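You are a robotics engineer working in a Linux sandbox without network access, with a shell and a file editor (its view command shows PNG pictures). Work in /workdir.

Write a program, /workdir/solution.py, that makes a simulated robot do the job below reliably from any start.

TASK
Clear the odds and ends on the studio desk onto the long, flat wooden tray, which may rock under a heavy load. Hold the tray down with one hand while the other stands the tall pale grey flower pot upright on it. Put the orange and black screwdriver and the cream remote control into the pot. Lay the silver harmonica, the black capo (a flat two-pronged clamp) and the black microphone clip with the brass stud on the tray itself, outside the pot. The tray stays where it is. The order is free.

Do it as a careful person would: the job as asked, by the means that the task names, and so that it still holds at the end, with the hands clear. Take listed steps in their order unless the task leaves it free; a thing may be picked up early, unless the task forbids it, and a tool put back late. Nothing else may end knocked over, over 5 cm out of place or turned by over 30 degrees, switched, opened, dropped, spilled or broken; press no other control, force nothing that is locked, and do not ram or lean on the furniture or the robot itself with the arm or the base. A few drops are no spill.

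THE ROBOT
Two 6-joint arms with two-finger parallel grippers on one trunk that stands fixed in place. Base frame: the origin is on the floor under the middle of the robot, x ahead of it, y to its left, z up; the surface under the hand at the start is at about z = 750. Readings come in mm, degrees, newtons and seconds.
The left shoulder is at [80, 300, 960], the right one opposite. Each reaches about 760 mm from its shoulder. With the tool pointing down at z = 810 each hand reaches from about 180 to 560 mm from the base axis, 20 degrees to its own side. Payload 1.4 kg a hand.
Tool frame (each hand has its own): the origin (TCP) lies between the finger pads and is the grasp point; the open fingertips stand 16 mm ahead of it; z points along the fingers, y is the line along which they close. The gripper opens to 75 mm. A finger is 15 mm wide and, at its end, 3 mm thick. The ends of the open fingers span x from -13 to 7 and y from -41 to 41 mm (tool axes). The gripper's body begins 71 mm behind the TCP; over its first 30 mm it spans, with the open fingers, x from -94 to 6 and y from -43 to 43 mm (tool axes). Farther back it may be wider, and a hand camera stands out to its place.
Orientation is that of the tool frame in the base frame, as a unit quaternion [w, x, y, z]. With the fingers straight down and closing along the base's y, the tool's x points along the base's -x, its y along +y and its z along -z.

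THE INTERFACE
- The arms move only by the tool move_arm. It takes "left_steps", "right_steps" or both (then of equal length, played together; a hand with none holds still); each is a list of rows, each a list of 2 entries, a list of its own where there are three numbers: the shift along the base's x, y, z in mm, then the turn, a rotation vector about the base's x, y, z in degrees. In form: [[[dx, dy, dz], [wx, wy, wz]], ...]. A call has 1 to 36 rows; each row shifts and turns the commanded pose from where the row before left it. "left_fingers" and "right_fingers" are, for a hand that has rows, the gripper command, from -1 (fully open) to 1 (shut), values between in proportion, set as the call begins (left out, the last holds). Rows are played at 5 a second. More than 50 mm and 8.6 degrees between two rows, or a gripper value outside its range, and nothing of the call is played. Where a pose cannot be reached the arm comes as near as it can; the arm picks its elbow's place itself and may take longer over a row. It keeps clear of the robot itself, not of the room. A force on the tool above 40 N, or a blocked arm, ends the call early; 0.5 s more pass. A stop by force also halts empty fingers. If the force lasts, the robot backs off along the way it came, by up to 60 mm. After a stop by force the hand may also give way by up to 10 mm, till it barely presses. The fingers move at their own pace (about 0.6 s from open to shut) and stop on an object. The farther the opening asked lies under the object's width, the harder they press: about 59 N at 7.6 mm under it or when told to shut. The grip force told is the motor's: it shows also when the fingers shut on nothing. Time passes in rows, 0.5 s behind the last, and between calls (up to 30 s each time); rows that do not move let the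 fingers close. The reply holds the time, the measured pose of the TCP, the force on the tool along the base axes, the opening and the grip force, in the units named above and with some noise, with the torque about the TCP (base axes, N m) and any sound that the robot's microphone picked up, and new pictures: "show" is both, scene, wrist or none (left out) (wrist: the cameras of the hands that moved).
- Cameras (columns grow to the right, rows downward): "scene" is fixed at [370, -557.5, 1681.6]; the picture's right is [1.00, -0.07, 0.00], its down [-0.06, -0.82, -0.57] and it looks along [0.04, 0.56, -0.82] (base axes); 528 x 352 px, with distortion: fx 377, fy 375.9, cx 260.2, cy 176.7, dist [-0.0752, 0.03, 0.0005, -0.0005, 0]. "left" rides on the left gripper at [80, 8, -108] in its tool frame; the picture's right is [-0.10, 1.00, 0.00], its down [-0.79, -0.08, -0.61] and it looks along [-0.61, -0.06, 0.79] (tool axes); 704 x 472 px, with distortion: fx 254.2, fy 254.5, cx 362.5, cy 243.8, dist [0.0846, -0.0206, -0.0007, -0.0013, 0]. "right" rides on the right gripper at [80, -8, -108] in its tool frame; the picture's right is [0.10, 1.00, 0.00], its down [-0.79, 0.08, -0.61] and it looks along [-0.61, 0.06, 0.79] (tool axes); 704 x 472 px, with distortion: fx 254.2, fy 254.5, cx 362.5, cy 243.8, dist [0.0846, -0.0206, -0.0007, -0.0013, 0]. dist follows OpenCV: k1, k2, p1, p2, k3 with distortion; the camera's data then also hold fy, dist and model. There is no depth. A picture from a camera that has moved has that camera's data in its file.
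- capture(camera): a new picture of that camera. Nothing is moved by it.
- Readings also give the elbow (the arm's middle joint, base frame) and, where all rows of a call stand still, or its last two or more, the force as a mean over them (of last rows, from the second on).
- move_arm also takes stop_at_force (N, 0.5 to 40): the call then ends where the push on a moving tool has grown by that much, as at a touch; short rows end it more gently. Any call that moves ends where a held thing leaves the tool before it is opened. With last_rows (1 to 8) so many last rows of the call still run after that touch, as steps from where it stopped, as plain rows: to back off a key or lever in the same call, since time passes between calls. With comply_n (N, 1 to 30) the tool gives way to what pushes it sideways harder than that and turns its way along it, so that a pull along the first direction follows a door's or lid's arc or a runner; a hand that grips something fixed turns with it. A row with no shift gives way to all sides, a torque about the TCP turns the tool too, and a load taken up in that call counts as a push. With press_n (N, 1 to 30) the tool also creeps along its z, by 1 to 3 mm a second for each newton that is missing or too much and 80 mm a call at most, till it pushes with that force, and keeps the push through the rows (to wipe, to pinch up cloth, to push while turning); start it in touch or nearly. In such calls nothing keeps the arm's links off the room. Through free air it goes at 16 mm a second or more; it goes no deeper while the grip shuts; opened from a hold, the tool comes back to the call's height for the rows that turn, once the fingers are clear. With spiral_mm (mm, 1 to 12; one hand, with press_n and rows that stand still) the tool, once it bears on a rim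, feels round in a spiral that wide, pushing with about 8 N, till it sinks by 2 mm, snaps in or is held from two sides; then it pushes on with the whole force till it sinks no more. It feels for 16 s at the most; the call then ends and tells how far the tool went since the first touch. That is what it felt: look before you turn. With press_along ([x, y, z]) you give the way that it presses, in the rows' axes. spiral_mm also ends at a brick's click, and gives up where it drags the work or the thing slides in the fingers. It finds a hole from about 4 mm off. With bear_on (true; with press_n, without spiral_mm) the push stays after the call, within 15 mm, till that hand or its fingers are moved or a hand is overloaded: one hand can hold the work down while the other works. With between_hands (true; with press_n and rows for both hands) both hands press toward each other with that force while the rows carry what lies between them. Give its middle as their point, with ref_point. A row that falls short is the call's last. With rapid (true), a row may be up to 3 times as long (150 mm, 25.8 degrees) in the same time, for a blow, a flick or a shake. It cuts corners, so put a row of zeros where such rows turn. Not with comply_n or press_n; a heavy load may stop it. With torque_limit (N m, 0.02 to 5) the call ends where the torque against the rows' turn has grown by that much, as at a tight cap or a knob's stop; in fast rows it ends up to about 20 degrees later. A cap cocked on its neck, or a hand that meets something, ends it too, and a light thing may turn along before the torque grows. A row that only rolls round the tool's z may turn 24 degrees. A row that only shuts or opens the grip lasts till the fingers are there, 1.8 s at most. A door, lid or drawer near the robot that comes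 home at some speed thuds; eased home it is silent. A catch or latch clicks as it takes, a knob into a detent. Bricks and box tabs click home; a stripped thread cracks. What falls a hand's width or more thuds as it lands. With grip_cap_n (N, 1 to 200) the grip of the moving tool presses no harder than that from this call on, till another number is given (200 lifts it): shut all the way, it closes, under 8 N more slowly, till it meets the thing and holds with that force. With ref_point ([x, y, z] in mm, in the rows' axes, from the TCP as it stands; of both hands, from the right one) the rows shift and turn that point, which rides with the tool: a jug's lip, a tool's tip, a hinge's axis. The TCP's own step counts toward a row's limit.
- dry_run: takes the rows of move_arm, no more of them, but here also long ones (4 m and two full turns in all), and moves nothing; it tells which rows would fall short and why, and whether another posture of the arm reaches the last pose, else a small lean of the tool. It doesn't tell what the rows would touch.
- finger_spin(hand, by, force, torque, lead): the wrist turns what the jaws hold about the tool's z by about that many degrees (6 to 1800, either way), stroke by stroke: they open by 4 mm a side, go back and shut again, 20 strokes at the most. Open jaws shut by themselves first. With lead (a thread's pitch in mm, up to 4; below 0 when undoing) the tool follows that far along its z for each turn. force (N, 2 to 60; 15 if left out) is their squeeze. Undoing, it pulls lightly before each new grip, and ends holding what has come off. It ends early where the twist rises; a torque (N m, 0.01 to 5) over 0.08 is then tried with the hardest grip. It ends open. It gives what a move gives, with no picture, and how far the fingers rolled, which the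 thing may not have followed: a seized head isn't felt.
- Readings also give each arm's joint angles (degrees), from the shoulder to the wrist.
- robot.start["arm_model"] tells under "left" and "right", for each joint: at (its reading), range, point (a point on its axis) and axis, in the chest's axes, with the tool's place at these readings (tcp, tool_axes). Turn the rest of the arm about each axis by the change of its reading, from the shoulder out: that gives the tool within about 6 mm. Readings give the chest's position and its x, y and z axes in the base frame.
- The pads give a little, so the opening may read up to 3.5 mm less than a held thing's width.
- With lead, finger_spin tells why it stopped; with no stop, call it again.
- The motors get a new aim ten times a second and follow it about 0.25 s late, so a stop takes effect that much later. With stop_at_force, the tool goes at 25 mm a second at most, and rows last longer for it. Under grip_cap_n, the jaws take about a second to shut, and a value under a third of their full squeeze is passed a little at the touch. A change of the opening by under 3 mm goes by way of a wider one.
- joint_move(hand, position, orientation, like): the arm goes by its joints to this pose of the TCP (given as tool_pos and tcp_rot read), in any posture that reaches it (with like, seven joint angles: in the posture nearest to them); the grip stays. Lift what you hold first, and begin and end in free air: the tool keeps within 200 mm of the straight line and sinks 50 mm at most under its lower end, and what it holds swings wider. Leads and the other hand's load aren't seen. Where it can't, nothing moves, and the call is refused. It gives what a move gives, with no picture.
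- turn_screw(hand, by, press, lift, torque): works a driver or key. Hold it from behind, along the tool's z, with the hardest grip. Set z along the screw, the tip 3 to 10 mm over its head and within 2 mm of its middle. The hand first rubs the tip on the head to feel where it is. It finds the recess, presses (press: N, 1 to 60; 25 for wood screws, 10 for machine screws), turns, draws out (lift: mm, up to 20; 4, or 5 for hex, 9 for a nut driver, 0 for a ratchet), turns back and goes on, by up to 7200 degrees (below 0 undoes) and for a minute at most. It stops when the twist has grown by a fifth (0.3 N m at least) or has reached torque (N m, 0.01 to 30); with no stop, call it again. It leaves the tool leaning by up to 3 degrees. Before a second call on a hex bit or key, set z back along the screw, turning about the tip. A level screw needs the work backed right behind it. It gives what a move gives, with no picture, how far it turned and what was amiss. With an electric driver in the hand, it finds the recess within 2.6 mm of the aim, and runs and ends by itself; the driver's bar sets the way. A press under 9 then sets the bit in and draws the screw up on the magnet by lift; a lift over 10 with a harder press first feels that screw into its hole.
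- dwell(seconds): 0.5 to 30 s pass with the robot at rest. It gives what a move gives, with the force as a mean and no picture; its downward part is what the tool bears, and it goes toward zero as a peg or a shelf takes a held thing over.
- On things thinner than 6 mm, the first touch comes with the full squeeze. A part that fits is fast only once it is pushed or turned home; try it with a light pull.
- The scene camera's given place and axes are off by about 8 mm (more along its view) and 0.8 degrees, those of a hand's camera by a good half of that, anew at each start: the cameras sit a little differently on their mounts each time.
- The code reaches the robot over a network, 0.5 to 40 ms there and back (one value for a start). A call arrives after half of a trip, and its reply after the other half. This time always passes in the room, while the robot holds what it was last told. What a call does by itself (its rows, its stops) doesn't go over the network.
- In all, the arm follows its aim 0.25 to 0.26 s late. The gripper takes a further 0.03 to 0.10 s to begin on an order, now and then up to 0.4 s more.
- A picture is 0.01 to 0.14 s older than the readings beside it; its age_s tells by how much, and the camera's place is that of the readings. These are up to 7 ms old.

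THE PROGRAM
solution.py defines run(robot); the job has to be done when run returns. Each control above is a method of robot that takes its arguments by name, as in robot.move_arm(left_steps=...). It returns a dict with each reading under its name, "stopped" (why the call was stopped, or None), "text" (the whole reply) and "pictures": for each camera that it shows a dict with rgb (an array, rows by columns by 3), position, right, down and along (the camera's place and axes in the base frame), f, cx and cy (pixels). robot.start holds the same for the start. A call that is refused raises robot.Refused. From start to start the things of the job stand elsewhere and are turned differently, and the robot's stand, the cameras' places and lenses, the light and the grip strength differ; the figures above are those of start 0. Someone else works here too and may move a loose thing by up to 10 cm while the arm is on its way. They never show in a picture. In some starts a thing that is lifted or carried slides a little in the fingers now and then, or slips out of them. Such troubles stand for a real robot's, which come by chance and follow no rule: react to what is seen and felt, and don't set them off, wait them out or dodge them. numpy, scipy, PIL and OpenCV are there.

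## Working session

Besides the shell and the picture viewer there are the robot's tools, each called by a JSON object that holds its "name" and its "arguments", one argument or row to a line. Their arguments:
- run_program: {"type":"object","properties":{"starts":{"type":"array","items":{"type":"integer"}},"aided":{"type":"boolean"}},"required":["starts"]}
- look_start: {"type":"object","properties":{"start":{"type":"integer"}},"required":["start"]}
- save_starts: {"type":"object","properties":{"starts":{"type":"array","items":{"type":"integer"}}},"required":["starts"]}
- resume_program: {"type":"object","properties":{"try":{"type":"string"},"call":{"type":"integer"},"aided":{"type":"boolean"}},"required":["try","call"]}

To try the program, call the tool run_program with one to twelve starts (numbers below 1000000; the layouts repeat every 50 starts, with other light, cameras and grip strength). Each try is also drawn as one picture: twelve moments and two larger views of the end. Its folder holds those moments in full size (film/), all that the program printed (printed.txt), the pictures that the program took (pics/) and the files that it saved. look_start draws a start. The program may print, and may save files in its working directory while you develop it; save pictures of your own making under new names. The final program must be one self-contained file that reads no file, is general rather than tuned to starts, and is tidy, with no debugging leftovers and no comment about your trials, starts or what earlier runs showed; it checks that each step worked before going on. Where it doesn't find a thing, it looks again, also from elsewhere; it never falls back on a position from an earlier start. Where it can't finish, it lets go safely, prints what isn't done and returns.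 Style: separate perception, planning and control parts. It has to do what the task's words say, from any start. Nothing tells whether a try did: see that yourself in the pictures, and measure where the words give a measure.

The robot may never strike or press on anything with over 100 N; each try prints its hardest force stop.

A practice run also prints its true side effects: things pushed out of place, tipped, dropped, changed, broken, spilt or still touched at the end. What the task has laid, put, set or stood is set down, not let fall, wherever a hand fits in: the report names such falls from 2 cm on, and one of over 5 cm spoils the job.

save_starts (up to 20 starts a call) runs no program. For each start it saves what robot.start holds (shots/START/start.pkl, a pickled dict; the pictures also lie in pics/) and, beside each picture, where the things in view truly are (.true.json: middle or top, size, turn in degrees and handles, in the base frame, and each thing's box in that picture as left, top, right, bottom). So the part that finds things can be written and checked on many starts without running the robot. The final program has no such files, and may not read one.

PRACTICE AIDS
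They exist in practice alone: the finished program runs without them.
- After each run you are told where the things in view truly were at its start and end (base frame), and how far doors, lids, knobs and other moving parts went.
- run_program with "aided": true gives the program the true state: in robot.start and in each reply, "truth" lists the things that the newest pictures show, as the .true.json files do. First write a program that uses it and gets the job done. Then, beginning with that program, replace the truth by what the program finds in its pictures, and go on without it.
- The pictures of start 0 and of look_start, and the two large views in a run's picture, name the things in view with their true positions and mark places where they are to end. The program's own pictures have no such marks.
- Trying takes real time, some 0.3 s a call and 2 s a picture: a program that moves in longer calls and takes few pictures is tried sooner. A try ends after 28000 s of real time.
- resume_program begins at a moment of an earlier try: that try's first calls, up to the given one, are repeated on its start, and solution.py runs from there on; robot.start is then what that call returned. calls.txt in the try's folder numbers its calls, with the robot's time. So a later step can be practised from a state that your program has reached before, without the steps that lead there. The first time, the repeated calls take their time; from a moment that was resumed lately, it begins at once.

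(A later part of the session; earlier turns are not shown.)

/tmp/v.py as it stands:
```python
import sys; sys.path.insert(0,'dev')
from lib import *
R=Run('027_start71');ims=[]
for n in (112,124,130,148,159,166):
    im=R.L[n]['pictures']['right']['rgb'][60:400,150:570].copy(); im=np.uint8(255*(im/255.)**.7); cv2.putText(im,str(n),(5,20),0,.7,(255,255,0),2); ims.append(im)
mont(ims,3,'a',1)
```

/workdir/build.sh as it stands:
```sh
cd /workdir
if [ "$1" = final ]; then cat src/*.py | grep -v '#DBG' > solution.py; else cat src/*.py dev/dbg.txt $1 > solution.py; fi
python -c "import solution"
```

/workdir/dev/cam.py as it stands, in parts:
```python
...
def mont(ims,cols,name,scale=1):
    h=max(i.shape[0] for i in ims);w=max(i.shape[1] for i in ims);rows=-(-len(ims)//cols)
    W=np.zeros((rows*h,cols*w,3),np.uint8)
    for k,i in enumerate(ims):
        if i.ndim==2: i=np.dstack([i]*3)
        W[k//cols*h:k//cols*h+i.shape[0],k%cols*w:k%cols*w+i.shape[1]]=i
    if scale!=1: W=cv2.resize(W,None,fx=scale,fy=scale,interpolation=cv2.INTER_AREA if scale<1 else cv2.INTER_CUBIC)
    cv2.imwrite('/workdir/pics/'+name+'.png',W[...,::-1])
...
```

View /workdir/pics/a.png

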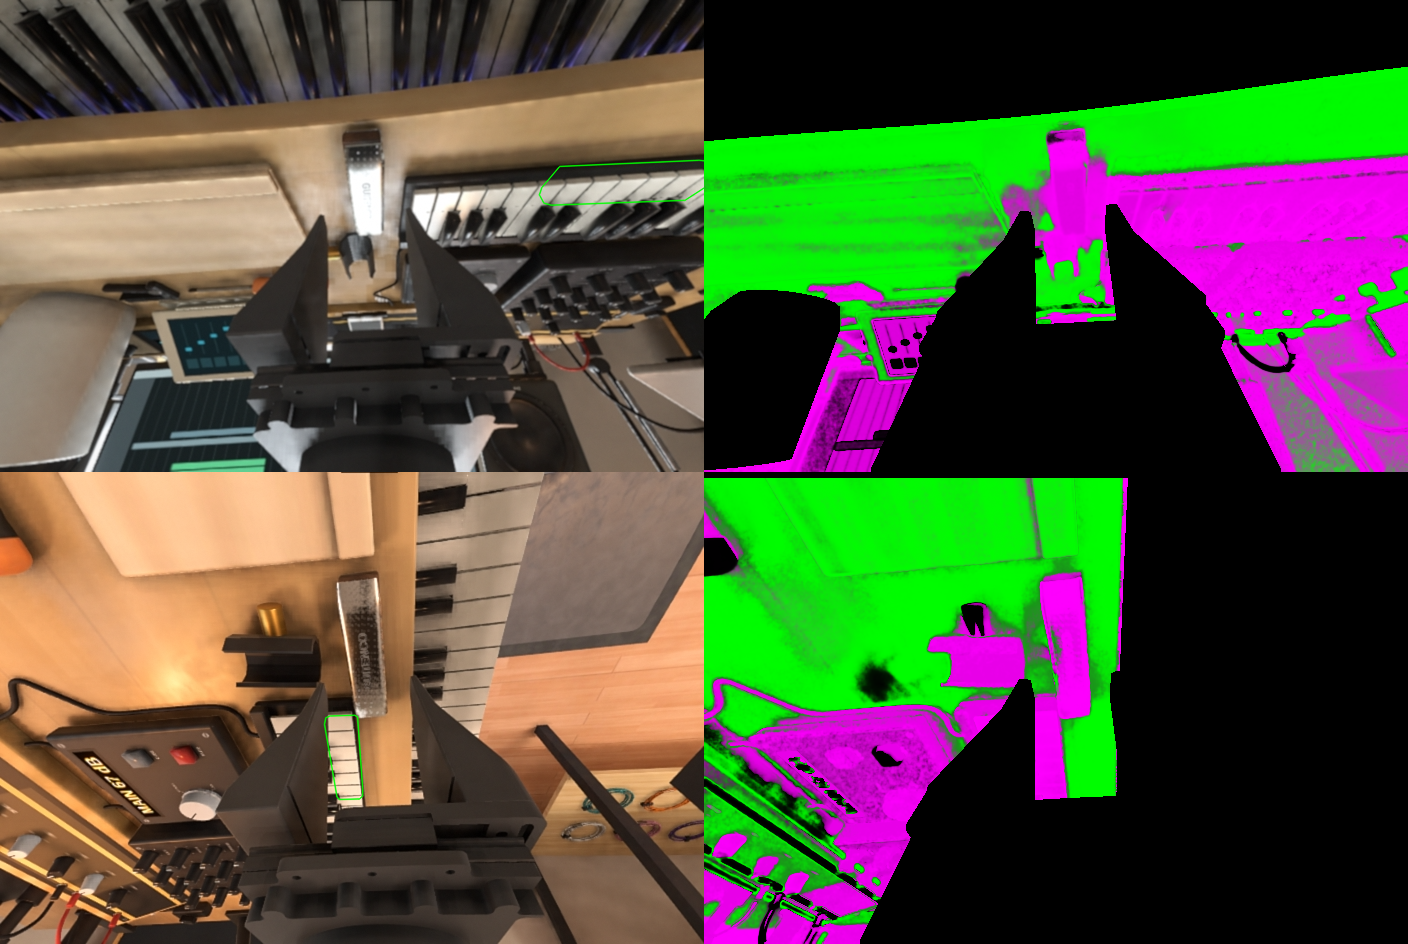

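```bash
cd /workdir && sed -i 's/159,166/160,166/' /tmp/v.py && python /tmp/v.py
```

```text
(no output)
```

View /workdir/pics/a.png

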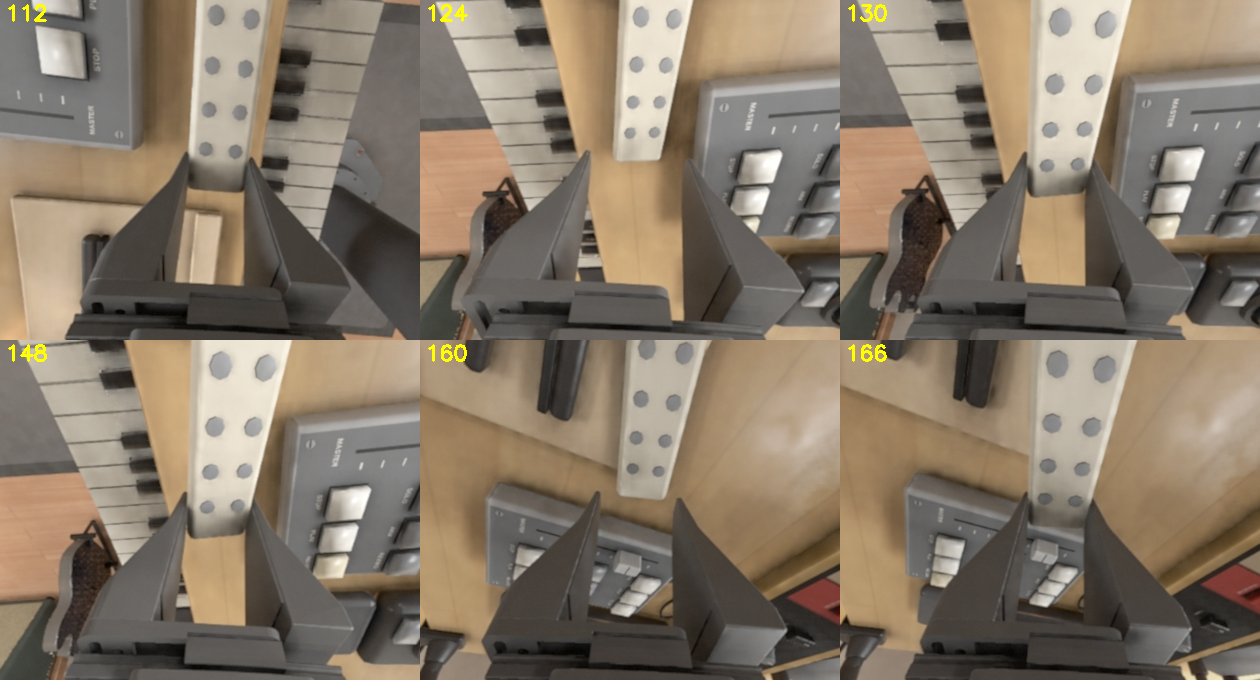

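```bash
cd /workdir && cp -r src dev/src_027 && sh build.sh final && grep -c "" solution.py && grep -nE "DBG|note\(|peek\(|truth|open\(|pickle" solution.py; awk 'length>120' solution.py; md5sum solution.py
```

```text
2022
31a50c54b91b3e6b5f04a150010cc3bf  solution.py
```

{"name": "run_program", "arguments": {
  "starts": [36,37,38,39]
}}

```text
start 36: the program ran to its end; ended at 442 s after 180 calls; force stops 0; side effects: none; picture: runs/028_start36/film.png
truly, at the start (base frame, mm): capo middle [624.0, -98.0, 756.0], turned -90.0 degrees; keyboard tray middle [500.0, -60.0, 757.0], turned -90.0 degrees; flower pot middle [670.0, -220.0, 843.0], turned -90.0 degrees; cross screwdriver middle [630.0, 50.0, 765.0], turned -90.0 degrees; remote control middle [435.0, -365.0, 755.0], turned 0.0 degrees; harmonica middle [435.0, 219.0, 760.0], turned -90.0 degrees; microphone clip middle [640.0, 212.0, 765.0], turned 169.0 degrees; fourth a mini keyboard key middle [476.0, 307.0, 767.0], turned to -0.0 degrees (shut 0.0, open 3.0); fourth b mini keyboard key middle [479.0, 288.0, 767.0], turned to -0.0 degrees (shut 0.0, open 3.0); fourth g mini keyboard key middle [476.0, 325.0, 767.0], turned to -0.0 degrees (shut 0.0, open 3.0); fifth c mini keyboard key middle [481.0, 270.0, 767.0], turned to -0.0 degrees (shut 0.0, open 3.0); fourth a sharp mini keyboard key middle [498.0, 297.0, 773.0], turned to -0.0 degrees (shut 0.0, open 3.0); fourth f mini keyboard key middle [481.0, 344.0, 767.0], turned to -0.0 degrees (shut 0.0, open 3.0); fourth g sharp mini keyboard key middle [499.0, 315.0, 773.0], turned to -0.0 degrees (shut 0.0, open 3.0); fourth f sharp mini keyboard key middle [500.0, 333.0, 773.0], turned to -0.0 degrees (shut 0.0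, open 3.0); fourth e mini keyboard key middle [481.0, 359.0, 767.0], turned to -0.0 degrees (shut 0.0, open 3.0)
truly, at the end (base frame, mm): capo middle [500.0, -219.0, 764.0], turned -91.0 degrees; keyboard tray middle [501.0, -60.0, 757.0], turned -90.0 degrees; flower pot middle [506.0, -110.0, 851.0], turned -71.0 degrees; cross screwdriver middle [508.0, -120.0, 854.0], turned -175.0 degrees; harmonica middle [511.0, 121.0, 768.0], turned -1.0 degrees; microphone clip middle [501.0, 51.0, 773.0], turned -177.0 degrees; fourth a mini keyboard key middle [477.0, 307.0, 767.0], turned to -0.0 degrees (shut 0.0, open 3.0); fourth b mini keyboard key middle [480.0, 287.0, 767.0], turned to -0.0 degrees (shut 0.0, open 3.0); fourth g mini keyboard key middle [478.0, 325.0, 767.0], turned to -0.0 degrees (shut 0.0, open 3.0); fifth c mini keyboard key middle [482.0, 270.0, 767.0], turned to -0.0 degrees (shut 0.0, open 3.0); fourth f mini keyboard key middle [482.0, 343.0, 767.0], turned to -0.0 degrees (shut 0.0, open 3.0); fourth e mini keyboard key middle [482.0, 359.0, 767.0], turned to -0.0 degrees (shut 0.0, open 3.0); fourth a sharp mini keyboard key middle [500.0, 297.0, 773.0], turned to -0.0 degrees (shut 0.0, open 3.0); fourth g sharp mini keyboard key middle [500.0, 315.0, 773.0], turned to -0.0 degrees (shut 0.0, open 3.0); fourth d mini keyboard key middle [479.0, 379.0, 767.0], turned to -0.0 degrees (shut 0.0, open 3.0); fourth f sharp mini keyboard key middle [501.0, 333.0, 773.0], turned to -0.0 degrees (shut 0.0, open 3.0)
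truly, parts that move: fourth a mini keyboard key turns from 0 (shut) to 3 (open) degrees: -0 at the start, -0 to -0 on the way, -0 at the end; fourth b mini keyboard key turns from 0 (shut) to 3 (open) degrees: -0 at the start, -0 to -0 on the way, -0 at the end; fourth g mini keyboard key turns from 0 (shut) to 3 (open) degrees: -0 at the start, -0 to -0 on the way, -0 at the end; fifth c mini keyboard key turns from 0 (shut) to 3 (open) degrees: -0 at the start, -0 to -0 on the way, -0 at the end; fourth a sharp mini keyboard key turns from 0 (shut) to 3 (open) degrees: -0 at the start, -0 to -0 on the way, -0 at the end; fourth f mini keyboard key turns from 0 (shut) to 3 (open) degrees: -0 at the start, -0 to -0 on the way, -0 at the end; fourth g sharp mini keyboard key turns from 0 (shut) to 3 (open) degrees: -0 at the start, -0 to -0 on the way, -0 at the end; fourth f sharp mini keyboard key turns from 0 (shut) to 3 (open) degrees: -0 at the start, -0 to -0 on the way, -0 at the end
Trouble: a move was stopped in row 12 (right hand): the held thing left the tool.
Everything is on the tray.

start 37: the program ran to its end; ended at 721 s after 288 calls; force stops 0; side effects: none; picture: runs/028_start37/film.png
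truly, at the start (base frame, mm): capo middle [574.0, -48.0, 756.0], turned -90.0 degrees; keyboard tray middle [450.0, -10.0, 757.0], turned -90.0 degrees; flower pot middle [620.0, -170.0, 843.0], turned -90.0 degrees; cross screwdriver middle [575.0, 130.0, 765.0], turned 93.0 degrees; remote control middle [385.0, -315.0, 755.0], turned 0.0 degrees; harmonica middle [390.0, 263.0, 760.0], turned -173.0 degrees; microphone clip middle [500.0, 252.0, 765.0], turned -90.0 degrees; stop key middle [471.0, -323.0, 779.0], slid to -0.0 (shut 0.0, open 3.0); fifth c mini keyboard key middle [431.0, 320.0, 767.0], turned to -0.0 degrees (shut 0.0, open 3.0); fourth b mini keyboard key middle [429.0, 338.0, 767.0], turned to -0.0 degrees (shut 0.0, open 3.0); play key middle [471.0, -351.0, 779.0], slid to -0.0 (shut 0.0, open 3.0); fourth a sharp mini keyboard key middle [448.0, 347.0, 773.0], turned to -0.0 degrees (shut 0.0, open 3.0); fourth a mini keyboard key middle [426.0, 357.0, 767.0], turned to -0.0 degrees (shut 0.0, open 3.0); fourth g sharp mini keyboard key middle [449.0, 365.0, 773.0], turned to -0.0 degrees (shut 0.0, open 3.0); record key middle [471.0, -379.0, 779.0], slid to -0.0 (shut 0.0, open 3.0); fourth g mini keyboard key middle [426.0, 375.0, 767.0], turned to -0.0 degrees (shut 0.0, open 3.0)
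truly, at the end (base frame, mm): capo middle [464.0, 15.0, 764.0], turned -2.0 degrees; keyboard tray middle [451.0, -10.0, 757.0], turned -90.0 degrees; flower pot middle [462.0, -105.0, 851.0], turned -81.0 degrees; cross screwdriver middle [461.0, -106.0, 862.0], turned 175.0 degrees; harmonica middle [487.0, 290.0, 760.0], turned -179.0 degrees; microphone clip middle [446.0, 97.0, 773.0], turned -92.0 degrees; fifth c mini keyboard key middle [431.0, 320.0, 767.0], turned to -0.0 degrees (shut 0.0, open 3.0); stop key middle [471.0, -323.0, 779.0], slid to -0.0 (shut 0.0, open 3.0); fourth b mini keyboard key middle [429.0, 338.0, 767.0], turned to -0.0 degrees (shut 0.0, open 3.0); fourth a mini keyboard key middle [426.0, 357.0, 767.0], turned to -0.0 degrees (shut 0.0, open 3.0); play key middle [471.0, -351.0, 779.0], slid to -0.0 (shut 0.0, open 3.0); fourth g mini keyboard key middle [426.0, 375.0, 767.0], turned to -0.0 degrees (shut 0.0, open 3.0); fourth a sharp mini keyboard key middle [448.0, 347.0, 773.0], turned to -0.0 degrees (shut 0.0, open 3.0); fourth g sharp mini keyboard key middle [449.0, 365.0, 773.0], turned to -0.0 degrees (shut 0.0, open 3.0); record key middle [471.0, -379.0, 779.0], slid to -0.0 (shut 0.0, open 3.0); fourth f mini keyboard key middle [431.0, 394.0, 767.0], turned to -0.0 degrees (shut 0.0, open 3.0)
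truly, parts that move: stop key slides from 0 (shut) to 3 (open) mm: -0 at the start, -0 to -0 on the way, -0 at the end; fifth c mini keyboard key turns from 0 (shut) to 3 (open) degrees: -0 at the start, -0 to -0 on the way, -0 at the end; fourth b mini keyboard key turns from 0 (shut) to 3 (open) degrees: -0 at the start, -0 to -0 on the way, -0 at the end; play key slides from 0 (shut) to 3 (open) mm: -0 at the start, -0 to -0 on the way, -0 at the end; fourth a sharp mini keyboard key turns from 0 (shut) to 3 (open) degrees: -0 at the start, -0 to -0 on the way, -0 at the end; fourth a mini keyboard key turns from 0 (shut) to 3 (open) degrees: -0 at the start, -0 to -0 on the way, -0 at the end; fourth g sharp mini keyboard key turns from 0 (shut) to 3 (open) degrees: -0 at the start, -0 to -0 on the way, -0 at the end; record key slides from 0 (shut) to 3 (open) mm: -0 at the start, -0 to -0 on the way, -0 at the end
Trouble: something seems to lie where the microphone clip is to go.
Trouble: the harmonica is not to be seen wholly on the tray.
Trouble: the remote control slipped out of the fingers.
Trouble: a move was stopped in row 3 (right hand): the held thing left the tool.
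Trouble: the harmonica is nowhere to be seen.
Trouble: no hand can take the harmonica from where it seems to be.
Trouble: the harmonica is nowhere to be seen.
Trouble: the harmonica is nowhere to be seen.
Not done: harmonica.

start 38: the program ran to its end; ended at 365 s after 148 calls; force stops 0; side effects: none; picture: runs/028_start38/film.png
truly, at the start (base frame, mm): capo middle [574.0, -48.0, 756.0], turned -90.0 degrees; keyboard tray middle [450.0, -10.0, 757.0], turned -90.0 degrees; flower pot middle [631.0, -171.0, 843.0], turned -1.0 degrees; cross screwdriver middle [580.0, 100.0, 765.0], turned -90.0 degrees; remote control middle [385.0, -356.0, 755.0], turned 3.0 degrees; harmonica middle [385.0, 269.0, 760.0], turned -90.0 degrees; microphone clip middle [514.0, 257.0, 765.0], turned 75.0 degrees; fifth c mini keyboard key middle [431.0, 320.0, 767.0], turned to -0.0 degrees (shut 0.0, open 3.0); fourth b mini keyboard key middle [429.0, 338.0, 767.0], turned to -0.0 degrees (shut 0.0, open 3.0); stop key middle [471.0, -323.0, 779.0], slid to -0.0 (shut 0.0, open 3.0); fourth a sharp mini keyboard key middle [448.0, 347.0, 773.0], turned to -0.0 degrees (shut 0.0, open 3.0); fourth a mini keyboard key middle [426.0, 357.0, 767.0], turned to -0.0 degrees (shut 0.0, open 3.0); play key middle [471.0, -351.0, 779.0], slid to -0.0 (shut 0.0, open 3.0); fourth g sharp mini keyboard key middle [449.0, 365.0, 773.0], turned to -0.0 degrees (shut 0.0, open 3.0); fourth g mini keyboard key middle [426.0, 375.0, 767.0], turned to -0.0 degrees (shut 0.0, open 3.0); fourth f sharp mini keyboard key middle [450.0, 383.0, 773.0], turned to -0.0 degrees (shut 0.0, open 3.0)
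truly, at the end (base frame, mm): capo middle [449.0, -168.0, 764.0], turned -91.0 degrees; keyboard tray middle [450.0, -10.0, 757.0], turned -90.0 degrees; flower pot middle [462.0, -51.0, 851.0], turned 0.0 degrees; cross screwdriver middle [462.0, -48.0, 862.0], turned 170.0 degrees; harmonica middle [461.0, 170.0, 768.0], turned 0.0 degrees; microphone clip middle [448.0, 101.0, 773.0], turned 92.0 degrees; fifth c mini keyboard key middle [432.0, 320.0, 767.0], turned to -0.0 degrees (shut 0.0, open 3.0); fourth b mini keyboard key middle [430.0, 337.0, 767.0], turned to -0.0 degrees (shut 0.0, open 3.0); fourth a mini keyboard key middle [427.0, 357.0, 767.0], turned to -0.0 degrees (shut 0.0, open 3.0); fourth a sharp mini keyboard key middle [449.0, 347.0, 773.0], turned to -0.0 degrees (shut 0.0, open 3.0); fourth g mini keyboard key middle [427.0, 375.0, 767.0], turned to -0.0 degrees (shut 0.0, open 3.0); fourth g sharp mini keyboard key middle [450.0, 365.0, 773.0], turned to -0.0 degrees (shut 0.0, open 3.0); fourth f mini keyboard key middle [431.0, 393.0, 767.0], turned to -0.0 degrees (shut 0.0, open 3.0); fourth f sharp mini keyboard key middle [450.0, 383.0, 773.0], turned to -0.0 degrees (shut 0.0, open 3.0); fourth e mini keyboard key middle [432.0, 409.0, 767.0], turned to -0.0 degrees (shut 0.0, open 3.0); stop key middle [471.0, -323.0, 779.0], slid to -0.0 (shut 0.0, open 3.0)
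truly, parts that move: fifth c mini keyboard key turns from 0 (shut) to 3 (open) degrees: -0 at the start, -0 to -0 on the way, -0 at the end; fourth b mini keyboard key turns from 0 (shut) to 3 (open) degrees: -0 at the start, -0 to -0 on the way, -0 at the end; stop key slides from 0 (shut) to 3 (open) mm: -0 at the start, -0 to -0 on the way, -0 at the end; fourth a sharp mini keyboard key turns from 0 (shut) to 3 (open) degrees: -0 at the start, -0 to -0 on the way, -0 at the end; fourth a mini keyboard key turns from 0 (shut) to 3 (open) degrees: -0 at the start, -0 to -0 on the way, -0 at the end; play key slides from 0 (shut) to 3 (open) mm: -0 at the start, -0 to -0 on the way, -0 at the end; fourth g sharp mini keyboard key turns from 0 (shut) to 3 (open) degrees: -0 at the start, -0 to -0 on the way, -0 at the end; fourth g mini keyboard key turns from 0 (shut) to 3 (open) degrees: -0 at the start, -0 to -0 on the way, -0 at the end
Everything is on the tray.

start 39: the program ran to its end; ended at 507 s after 195 calls; force stops 0; side effects: none; picture: runs/028_start39/film.png
truly, at the start (base frame, mm): capo middle [624.0, 2.0, 756.0], turned -90.0 degrees; keyboard tray middle [474.0, 16.0, 757.0], turned 95.0 degrees; flower pot middle [670.0, -120.0, 843.0], turned -90.0 degrees; cross screwdriver middle [628.0, 215.0, 765.0], turned 94.0 degrees; remote control middle [427.0, -310.0, 755.0], turned -159.0 degrees; harmonica middle [435.0, 319.0, 760.0], turned -90.0 degrees; microphone clip middle [520.0, 284.0, 765.0], turned -93.0 degrees; fifth c mini keyboard key middle [481.0, 370.0, 767.0], turned to -0.0 degrees (shut 0.0, open 3.0); play key middle [521.0, -301.0, 779.0], slid to -0.0 (shut 0.0, open 3.0); stop key middle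 [521.0, -273.0, 779.0], slid to -0.0 (shut 0.0, open 3.0); record key middle [521.0, -329.0, 779.0], slid to -0.0 (shut 0.0, open 3.0); fourth b mini keyboard key middle [479.0, 388.0, 767.0], turned to -0.0 degrees (shut 0.0, open 3.0); fourth a mini keyboard key middle [476.0, 407.0, 767.0], turned to -0.0 degrees (shut 0.0, open 3.0); fourth a sharp mini keyboard key middle [498.0, 397.0, 773.0], turned to -0.0 degrees (shut 0.0, open 3.0); fourth g mini keyboard key middle [476.0, 425.0, 767.0], turned to -0.0 degrees (shut 0.0, open 3.0); fourth g sharp mini keyboard key middle [499.0, 415.0, 773.0], turned to -0.0 degrees (shut 0.0, open 3.0)
truly, at the end (base frame, mm): capo middle [488.0, 44.0, 764.0], turned 1.0 degrees; keyboard tray middle [474.0, 16.0, 757.0], turned 95.0 degrees; flower pot middle [489.0, -73.0, 854.0], turned -90.0 degrees; cross screwdriver middle [488.0, -75.0, 866.0], turned -177.0 degrees; harmonica middle [469.0, 197.0, 772.0], turned -165.0 degrees; microphone clip middle [476.0, 128.0, 773.0], turned -80.0 degrees; fifth c mini keyboard key middle [481.0, 370.0, 767.0], turned to -0.0 degrees (shut 0.0, open 3.0); play key middle [521.0, -301.0, 779.0], slid to -0.0 (shut 0.0, open 3.0); stop key middle [521.0, -273.0, 779.0], slid to -0.0 (shut 0.0, open 3.0); fourth b mini keyboard key middle [479.0, 388.0, 767.0], turned to -0.0 degrees (shut 0.0, open 3.0); record key middle [521.0, -329.0, 779.0], slid to -0.0 (shut 0.0, open 3.0); boom microphone middle [460.0, -472.0, 1114.0], turned to -0.0 degrees (shut -15.0, open 30.0); sixth a piano key middle [356.0, -288.0, 668.0], turned to -0.0 degrees (shut 0.0, open 4.0); fourth a mini keyboard key middle [476.0, 407.0, 767.0], turned to -0.0 degrees (shut 0.0, open 3.0); sixth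 g piano key middle [356.0, -265.0, 668.0], turned to -0.0 degrees (shut 0.0, open 4.0); sixth a sharp piano key middle [406.0, -300.0, 682.0], turned to -0.0 degrees (shut 0.0, open 4.0)
truly, parts that move: fifth c mini keyboard key turns from 0 (shut) to 3 (open) degrees: -0 at the start, -0 to -0 on the way, -0 at the end; play key slides from 0 (shut) to 3 (open) mm: -0 at the start, -0 to -0 on the way, -0 at the end; stop key slides from 0 (shut) to 3 (open) mm: -0 at the start, -0 to -0 on the way, -0 at the end; record key slides from 0 (shut) to 3 (open) mm: -0 at the start, -0 to -0 on the way, -0 at the end; fourth b mini keyboard key turns from 0 (shut) to 3 (open) degrees: -0 at the start, -0 to -0 on the way, -0 at the end; fourth a mini keyboard key turns from 0 (shut) to 3 (open) degrees: -0 at the start, -0 to -0 on the way, -0 at the end; fourth a sharp mini keyboard key turns from 0 (shut) to 3 (open) degrees: -0 at the start, -0 to -0 on the way, -0 at the end; fourth g mini keyboard key turns from 0 (shut) to 3 (open) degrees: -0 at the start, -0 to -0 on the way, -0 at the end
Trouble: the fingers closed to 0 mm on the capo, not to 66.
Trouble: the flower pot does not stay in one place.
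Trouble: the flower pot does not stay in one place.
Everything is on the tray.
```

View /workdir/runs/028_start37/film.png

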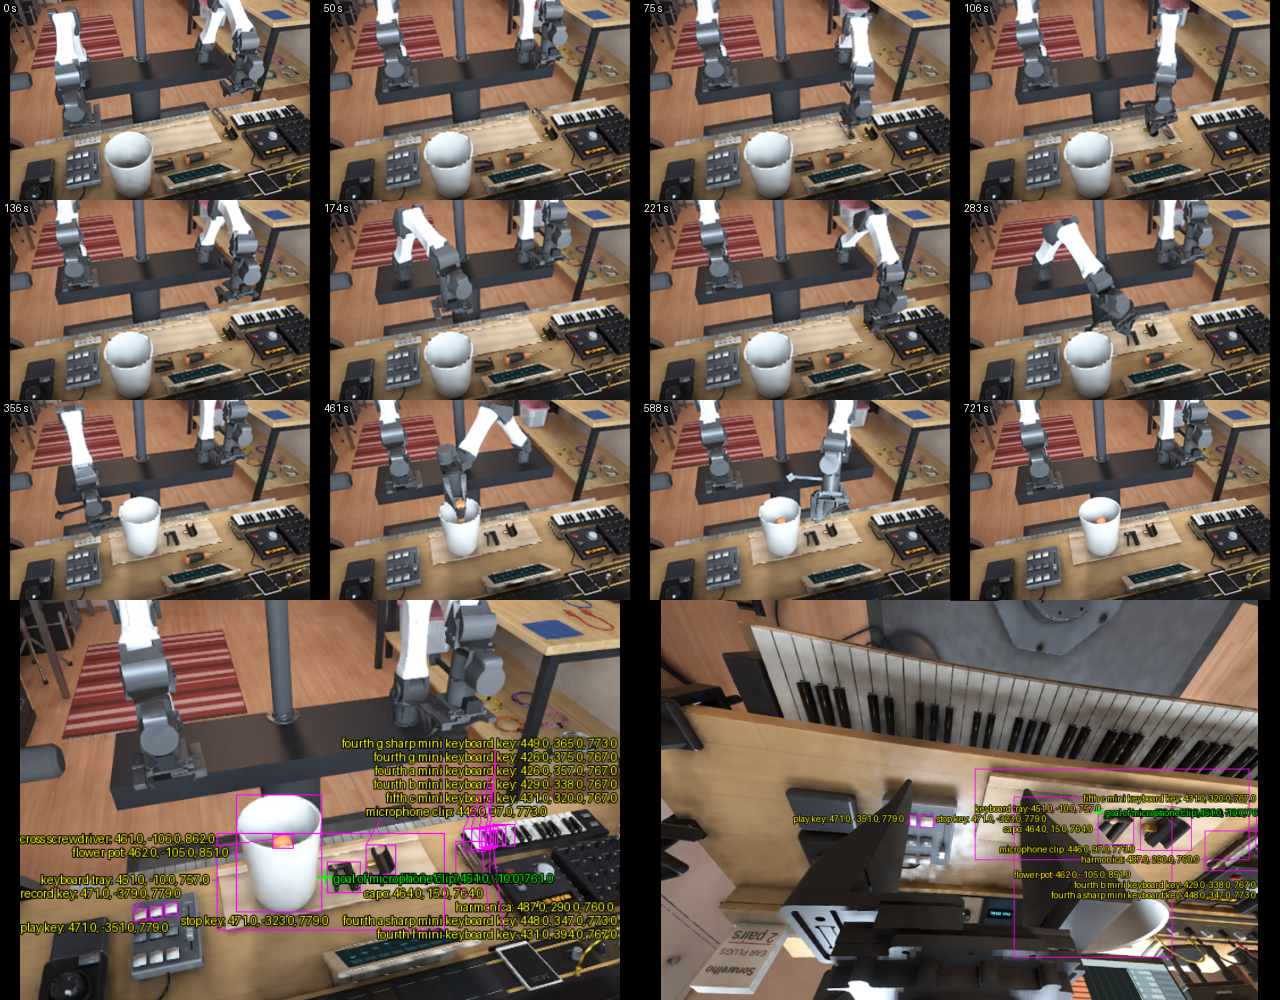

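View /workdir/runs/028_start39/film.png

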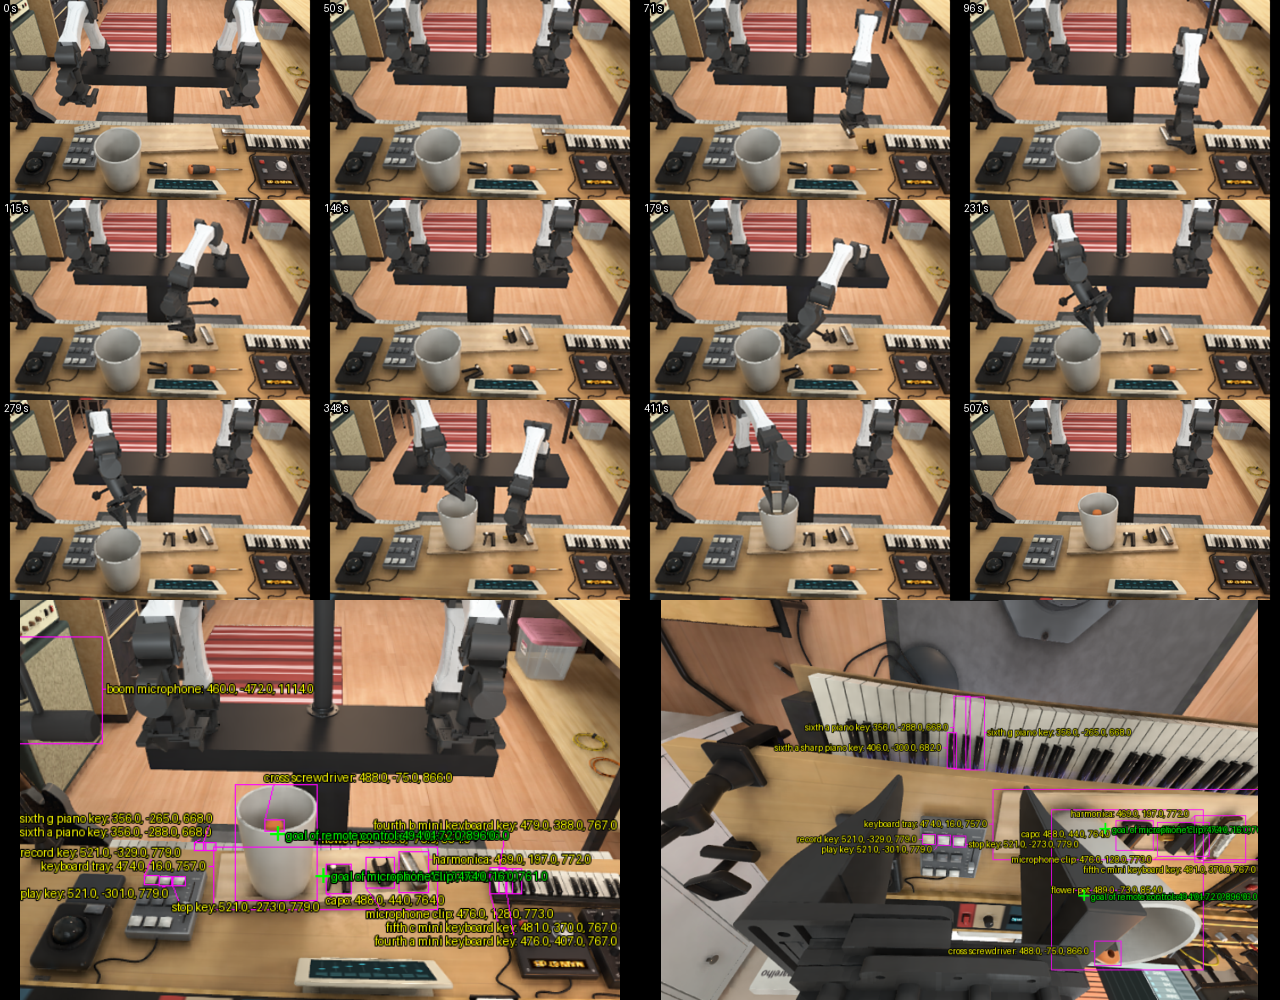

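```bash
cd /workdir && ls runs/028_start37 runs/028_start37/pics | grep -v json | head -70 | tr '\n' ' '; sed -n 1,6p runs/028_start37/calls.txt | cut -c1-200; cat runs/028_start37/pics/$(ls runs/028_start37/pics | grep json | sed -n 9p) | tr -d ' \n' | cut -c1-600; sed -n 88,294p src/b_calib.py
```

```text
runs/028_start37: calls.txt film film.png pics printed.txt solution.py  runs/028_start37/pics: 000_left.png 000_right.png 000_scene.png 001_left.png 001_right.png 002_left.png 002_right.png 003_left.png 003_right.png 005_left.png 005_right.png 006_left.png 006_right.png 008_left.png 008_right.png 009_left.png 009_right.png 013_left.png 014_right.png 015_left.png 031_left.png 032_right.png 035_left.png 037_right.png 038_left.png 059_left.png 060_right.png 063_left.png 065_left.png 068_left.png 070_left.png 073_left.png 075_left.png 078_left.png 081_left.png 084_right.png 087_right.png 090_right.png 092_left.png 093_right.png 096_left.png 098_left.png 099_right.png 101_left.png 116_left.png 118_right.png 121_right.png 123_left.png 124_right.png 137_right.png 138_left.png 139_right.png 142_right.png 143_left.png 150_left.png 151_right.png 173_right.png 174_left.png 175_right.png 176_left.png 177_right.png 1 1.6 s move_arm
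2 4.2 s move_arm
3 6.8 s move_arm
4 10.0 s move_arm
5 13.2 s move_arm
6 15.8 s move_arm
{"position":[382.5,-89.4,1076.0],"right":[0.616,0.7719,0.1575],"down":[0.433,-0.4987,0.7509],"along":[0.6581,-0.3945,-0.6414],"f":254.2,"cx":362.5,"cy":243.8,"fy":254.5,"dist":[0.0846,-0.0206,-0.0007,-0.0013,0],"model":"radial","age_s":0.034}
    return 1 - cv2.dilate(covered, np.ones((7, 7), np.uint8)).astype(np.float32)


class ArmModel:
    """Turns an arm's readings into true poses: joint offsets, sag under its own weight, camera mount."""

    # Spread of the unknowns: six joint offsets, four compliances (degrees per N m), the mount.
    SPREAD = np.array([0.7, 0.7, 0.7, 2.5, 2.5, 3.5, 0.06, 0.1, 0.4, 0.4, 0.5, 0.5, 0.5, 0.2, 0.2, 0.2])
    PLAY = np.array([0.12, 0.1, 0.1, 0.2, 0.2, 0.2])
    LIMIT_MARGIN = np.array([4, 4, 17, 3, 6, 3])

    def __init__(self, start, hand):
        self.chain = Chain(start, hand)
        self.finger_mount = nominal_mount(hand)
        self.errors = np.zeros(len(self.SPREAD))

    @property
    def mount(self):
        return nudged(self.finger_mount, self.errors[10:])

    def bending(self, angles):
        """Matrix from the offsets and compliances to the error of each joint."""
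        p, R, points, axes = (part[0] for part in self.chain.forward(angles))
        centres = np.array([points[0], points[1:3].mean(0), points[2:4].mean(0), points[4], points[5],
                            p + R @ [-44, 0, -90]])
        weights = -np.outer([0, 14, 10, 4.5, 4, 5], UP) / 1000
        torques = [axes[j] @ np.cross(centres[j:] - points[j], weights[j:]).sum(0) for j in range(6)]
        return np.hstack([np.eye(6), np.diag(torques)[:, 1:5]])

    def true_pose(self, reading, angles, play=0.0):
        true_angles = angles + self.bending(angles) @ self.errors[:10] + play
        return self.chain.pose(true_angles) @ self.chain.pose(angles).inverse() @ reading

    def postures(self, poses):
        """True joint angles for true poses, and whether the arm reaches each with ease."""
        return self.chain.solve(poses, self.LIMIT_MARGIN, self.errors[:6])

    def readings_for(self, poses):
        """What the motors read when the tool truly is at each of these poses."""
        angles, _ = self.chain.solve(poses, offsets=self.errors[:6])
        return [self.chain.pose(q - self.bending(q) @ self.errors[:10]) @ self.chain.pose(q).inverse() @ t
                for q, t in zip(angles, poses)]

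    def camera_slopes(self, view):
        """How the camera's place and turn (radians) change with the errors and with the joints' play."""
        _, R, points, axes = (part[0] for part in self.chain.forward(view.angles))
        joints = np.radians(np.vstack([np.cross(axes, view.camera.p - points).T, axes.T]))
        mount = np.block([[R, np.zeros((3, 3))], [np.zeros((3, 3)), np.radians(R)]])
        return np.hstack([joints @ self.bending(view.angles), mount]), joints


def desk_features(view):
    """SIFT features of the picture as seen from straight above: pixels and descriptors."""
    height = view.camera.p[2] - DESK_Z
    reach = 1.9 * height
    grid = Grid(np.maximum(view.camera.p[:2] - reach, (150, -750)),
                np.minimum(view.camera.p[:2] + reach, (880, 750)), np.clip(height / 380, 0.5, 0.9))
    pixels = view.project(grid.points(DESK_Z + 15)).astype(np.float32)
    grey = sample(cv2.cvtColor(view.rgb, cv2.COLOR_RGB2GRAY), pixels)
    mask = cv2.erode((sample(view.clear, pixels) > 0.99).astype(np.uint8), np.ones((13, 13), np.uint8))
    sift = cv2.SIFT_create(nfeatures=2500, contrastThreshold=0.015, edgeThreshold=6)
    spots = {k.pt: cv2.KeyPoint(*k.pt, k.size, 0, k.response, k.octave)
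             for k in sift.detect(grey, mask) if k.size * grid.cell < 14}
    spots, descriptors = sift.compute(grey, list(spots.values()))
    if not spots:
        return np.zeros((0, 2)), np.zeros((0, 128), np.float32)
    return (sample(pixels, np.array([k.pt for k in spots])),
            np.sqrt(descriptors / np.maximum(descriptors.sum(1, keepdims=True), 1)))


def match_features(a, b):
    """Index pairs of the features that two views share."""
    (pixels_a, marks_a), (pixels_b, marks_b) = a.features, b.features
    if min(len(pixels_a), len(pixels_b)) < 10:
        return np.zeros((0, 2), int)
    unlike = np.sqrt(np.maximum(2 - 2 * marks_a @ marks_b.T, 0))
    at_a, at_b = np.float32(a.on_level(pixels_a, DESK_Z + 15)), np.float32(b.on_level(pixels_b, DESK_Z + 15))
    unlike[np.hypot(at_a[:, :1] - at_b[:, 0], at_a[:, 1:2] - at_b[:, 1]) > 80] = 0.8
    best = unlike.argmin(1)
    first, second = np.partition(unlike, 1, axis=1)[:, :2].T
    good = np.flatnonzero((first < 0.75 * second) & (first < 0.42)
                          & (unlike.argmin(0)[best] == np.arange(len(best))))
    return np.c_[good, best[good]]


def feature_products(views, seen_in, track, bearings, points, tolerance):
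    """Per view and feature, the products of the slopes by camera (6), by place (3) and the miss (1)."""
    rays = np.einsum("nij,nj->ni", np.array([v.camera.R for v in views])[seen_in], bearings)
    offsets = points[track] - np.array([v.camera.p for v in views])[seen_in]
    toward, distance = unit(offsets), np.linalg.norm(offsets, axis=1)
    miss = 300 * np.linalg.norm(toward - rays, axis=1)
    weight = (300 / 0.7 / np.sqrt(1 + (miss / tolerance) ** 2))[:, None, None]
    by_point = weight * (np.eye(3) - toward[:, :, None] * toward[:, None]) / distance[:, None, None]
    by_turn = weight * np.cross(np.eye(3), rays[:, None])
    terms = np.concatenate([-by_point, by_turn, by_point, weight * (toward - rays)[..., None]], 2)
    products = np.zeros((len(views), len(points), 10, 10))
    products[seen_in, track] = terms.transpose(0, 2, 1) @ terms
    return products


def tray_edge_terms(view, tray, tolerance):
    """How far the tray's outline in a view lies from where it should, with the slopes by camera and by tray."""
    ends = tray.apply(TRAY_EDGES)
    shares = np.linspace(0.04, 0.96, 12)[:, None, None]
    points = (ends[:, 0] + shares * (ends[:, 1] - ends[:, 0])).reshape(-1, 3)
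    tangents = np.tile(unit(ends[:, 1] - ends[:, 0]), (len(shares), 1))
    offsets = points - view.camera.p
    distance, outward = np.linalg.norm(offsets, axis=1)[:, None], unit(np.cross(offsets, tangents))
    steps = np.arange(-3 - tolerance, 3 + tolerance, 0.2)
    pixels = view.project(points[:, None] + steps[:, None] / 300 * (distance * outward)[:, None])
    rise = ndimage.gaussian_filter1d(sample(view.tone, pixels)[..., 1], 4, order=1, mode="nearest")
    good = ((rise.max(1) > 0.006) & (sample(view.clear, pixels).min(1) > 0.99)
            & ((np.cross(tangents, UP) * offsets).sum(1) > 0))
    miss = steps[rise.argmax(1)]
    weight = good / 0.7 / np.sqrt(1 + (miss / tolerance) ** 2)
    by_shift = 300 * weight[:, None] * outward / distance
    by_turn = 300 * weight[:, None] * np.cross(offsets / distance, outward)
    by_yaw = np.radians((by_shift * np.cross(UP, points - tray.p)).sum(1))
    view.dbg = (miss * distance[:, 0] / 300, good)  #DBG
    return weight * miss, np.hstack([by_shift, by_turn]), -np.c_[by_shift[:, :2], by_yaw]


class Calibration:
    """Finds both arms' errors by a bundle adjustment over the survey pictures."""

    def __init__(self, start):
        self.arms = {hand: ArmModel(start, hand) for hand in HANDS}
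        self.matches = {}

    def place(self, view, play=0.0):
        arm = self.arms[view.hand]
        view.camera = arm.true_pose(view.reading, view.angles, play) @ arm.mount

    def view(self, reply, hand):
        view = View(reply, hand)
        self.place(view)
        view.clear = uncovered_pixels(view, self.arms[hand].mount)
        return view

    def fit_mounts(self, views):
        for hand, arm in self.arms.items():
            arm.finger_mount = fit_mount([v for v in views if v.hand == hand])
        for view in views:
            self.place(view)
            view.clear = uncovered_pixels(view, self.arms[view.hand].mount)

    def tracks(self, views):
        """Features seen in three views or more: view, point, pixel of each sighting."""
        fresh = [view for view in views if view.features is None]
        for view in fresh:
            view.features = desk_features(view)
        self.matches = {(a, b): match_features(a, b) if a in fresh or b in fresh else self.matches[a, b]
                        for a, b in itertools.combinations(views, 2)}
        first = np.cumsum([0] + [len(v.features[0]) for v in views])
        links = np.vstack([pairs + first[[views.index(a), views.index(b)]] for (a, b), pairs in self.matches.items()])
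        _, track = connected_components(coo_matrix((np.ones(len(links)), links.T), (first[-1],) * 2), False)
        seen_in = np.repeat(np.arange(len(views)), np.diff(first))
        counts = coo_matrix((np.ones(len(track)), (track, seen_in))).toarray()
        keep = ((counts.sum(1) >= 3) & (counts.max(1) == 1))[track]
        if keep.sum() < 30:
            raise Trouble("the pictures have too little in common to measure the arms")
        pixels = np.vstack([v.features[0] for v in views])
        return seen_in[keep], np.unique(track[keep], return_inverse=True)[1], pixels[keep]

    def adjust(self, views, tray=None, settled=False):
        """Gauss-Newton over the arms' errors, each view's joint play, the tray's pose and the features' places.

        The tray, once it is found, gives the scale and the level.  Returns its better pose,
        unless that is settled.
        """
        seen_in, track, pixels = self.tracks(views)
        count, size = len(views), len(ArmModel.SPREAD)
        bearings, points = np.zeros((len(track), 3)), np.zeros((track.max() + 1, 3))
        for i in np.unique(seen_in):
            bearings[seen_in == i] = views[i].bearings(pixels[seen_in == i])
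            points[track[seen_in == i]] = views[i].on_level(pixels[seen_in == i], DESK_Z + 15)
        x = np.concatenate([self.arms[hand].errors for hand in HANDS] + [np.zeros(6 * count + 3)])
        prior = np.r_[ArmModel.SPREAD, ArmModel.SPREAD, np.tile(ArmModel.PLAY, count),
                      np.full(3, 0.01 if settled else 50)] ** -2.0
        for tolerance in np.maximum(12 * 0.7 ** np.arange(*((2, 12) if settled else (0, 20))), 0.6):
            slopes = np.zeros((count, 6, len(x)))
            for i, view in enumerate(views):
                own = slice(size * HANDS.index(view.hand), size * (HANDS.index(view.hand) + 1))
                play = slice(2 * size + 6 * i, 2 * size + 6 * i + 6)
                self.arms[view.hand].errors = x[own]
                self.place(view, x[play])
                slopes[i, :, own], slopes[i, :, play] = self.arms[view.hand].camera_slopes(view)
            products = feature_products(views, seen_in, track, bearings, points, tolerance)
            per_view, per_point = products.sum(1), products.sum(0)
            spread = np.linalg.inv(per_point[:, 6:9, 6:9] + 1e-3 * np.eye(3))
            coupling = np.einsum("vcx,vpck->xpk", slopes, products[:, :, :6, 6:9], optimize=True)
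            carried = np.einsum("xpk,pkl->xpl", coupling, spread).reshape(len(x), -1)
            normal = (np.einsum("vcx,vcd,vdy->xy", slopes, per_view[:, :6, :6], slopes, optimize=True)
                      - carried @ coupling.reshape(len(x), -1).T + np.diag(prior))
            slope = (np.einsum("vcx,vc->x", slopes, per_view[:, :6, 9])
                     - carried @ per_point[:, 6:9, 9].ravel() + prior * x)
            moved = tray and flat_pose(*(tray.p[:2] + x[-3:-1]), DESK_Z, tray.yaw + x[-1])
            for view, by_unknowns in zip(views, slopes) if tray else ():
                miss, by_camera, by_tray = tray_edge_terms(view, moved, tolerance)
                rows = by_camera @ by_unknowns
                rows[:, -3:] = by_tray
                normal, slope = normal + rows.T @ rows, slope + rows.T @ miss
            step = -np.linalg.solve(normal, slope)
            x = x + step
            points -= np.einsum("pkl,pl->pk", spread, per_point[:, 6:9, 9] + np.tensordot(step, coupling, 1))
        self.dbg = (x, points, np.linalg.inv(normal))  #DBG
        return moved
```

```bash
cd /workdir && cat > dev/pv.py <<'E'
"""run call_hand ... : montage of a run's own pictures"""
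import sys,glob; sys.path.insert(0,'/workdir/dev')
import cv2,numpy as np
from cam import mont
d=glob.glob('/workdir/runs/'+sys.argv[1]+'*')[0];ims=[]
for a in sys.argv[2:]:
    f=glob.glob(f'{d}/pics/{int(a[:-1]):03d}_{a[-1]}*.png')[0]
    im=cv2.imread(f)[:400,:,::-1].copy(); im=np.uint8(255*(im/255.)**.75); cv2.putText(im,a,(5,390),0,.9,(255,255,0),2); ims.append(im)
mont(ims,3,'a',.72)
E
python dev/pv.py 028_start37 13l 15l 31l 35l 38l 59l 63l 65l 68l; cat runs/028_start37/calls.txt | sed -n 10,62p | awk '{printf "%s:%s ",$1,$2}'
```

```text
10:54.5 11:57.3 12:58.9 13:60.0 14:61.4 15:63.1 16:65.0 17:67.3 18:69.1 19:70.8 20:71.8 21:73.5 22:75.2 23:76.4 24:77.9 25:82.5 26:87.9 27:89.0 28:91.6 29:92.9 30:94.0 31:95.4 32:97.1 33:99.3 34:101.7 35:103.4 36:105.6 37:110.3 38:111.2 39:113.4 40:115.1 41:117.0 42:120.6 43:122.3 44:123.5 45:124.6 46:128.6 47:129.7 48:131.4 49:132.5 50:136.3 51:137.5 52:141.3 53:142.4 54:146.5 55:147.7 56:153.9 57:155.0 58:158.8 59:159.9 60:164.1 61:165.2 62:169.6 
```

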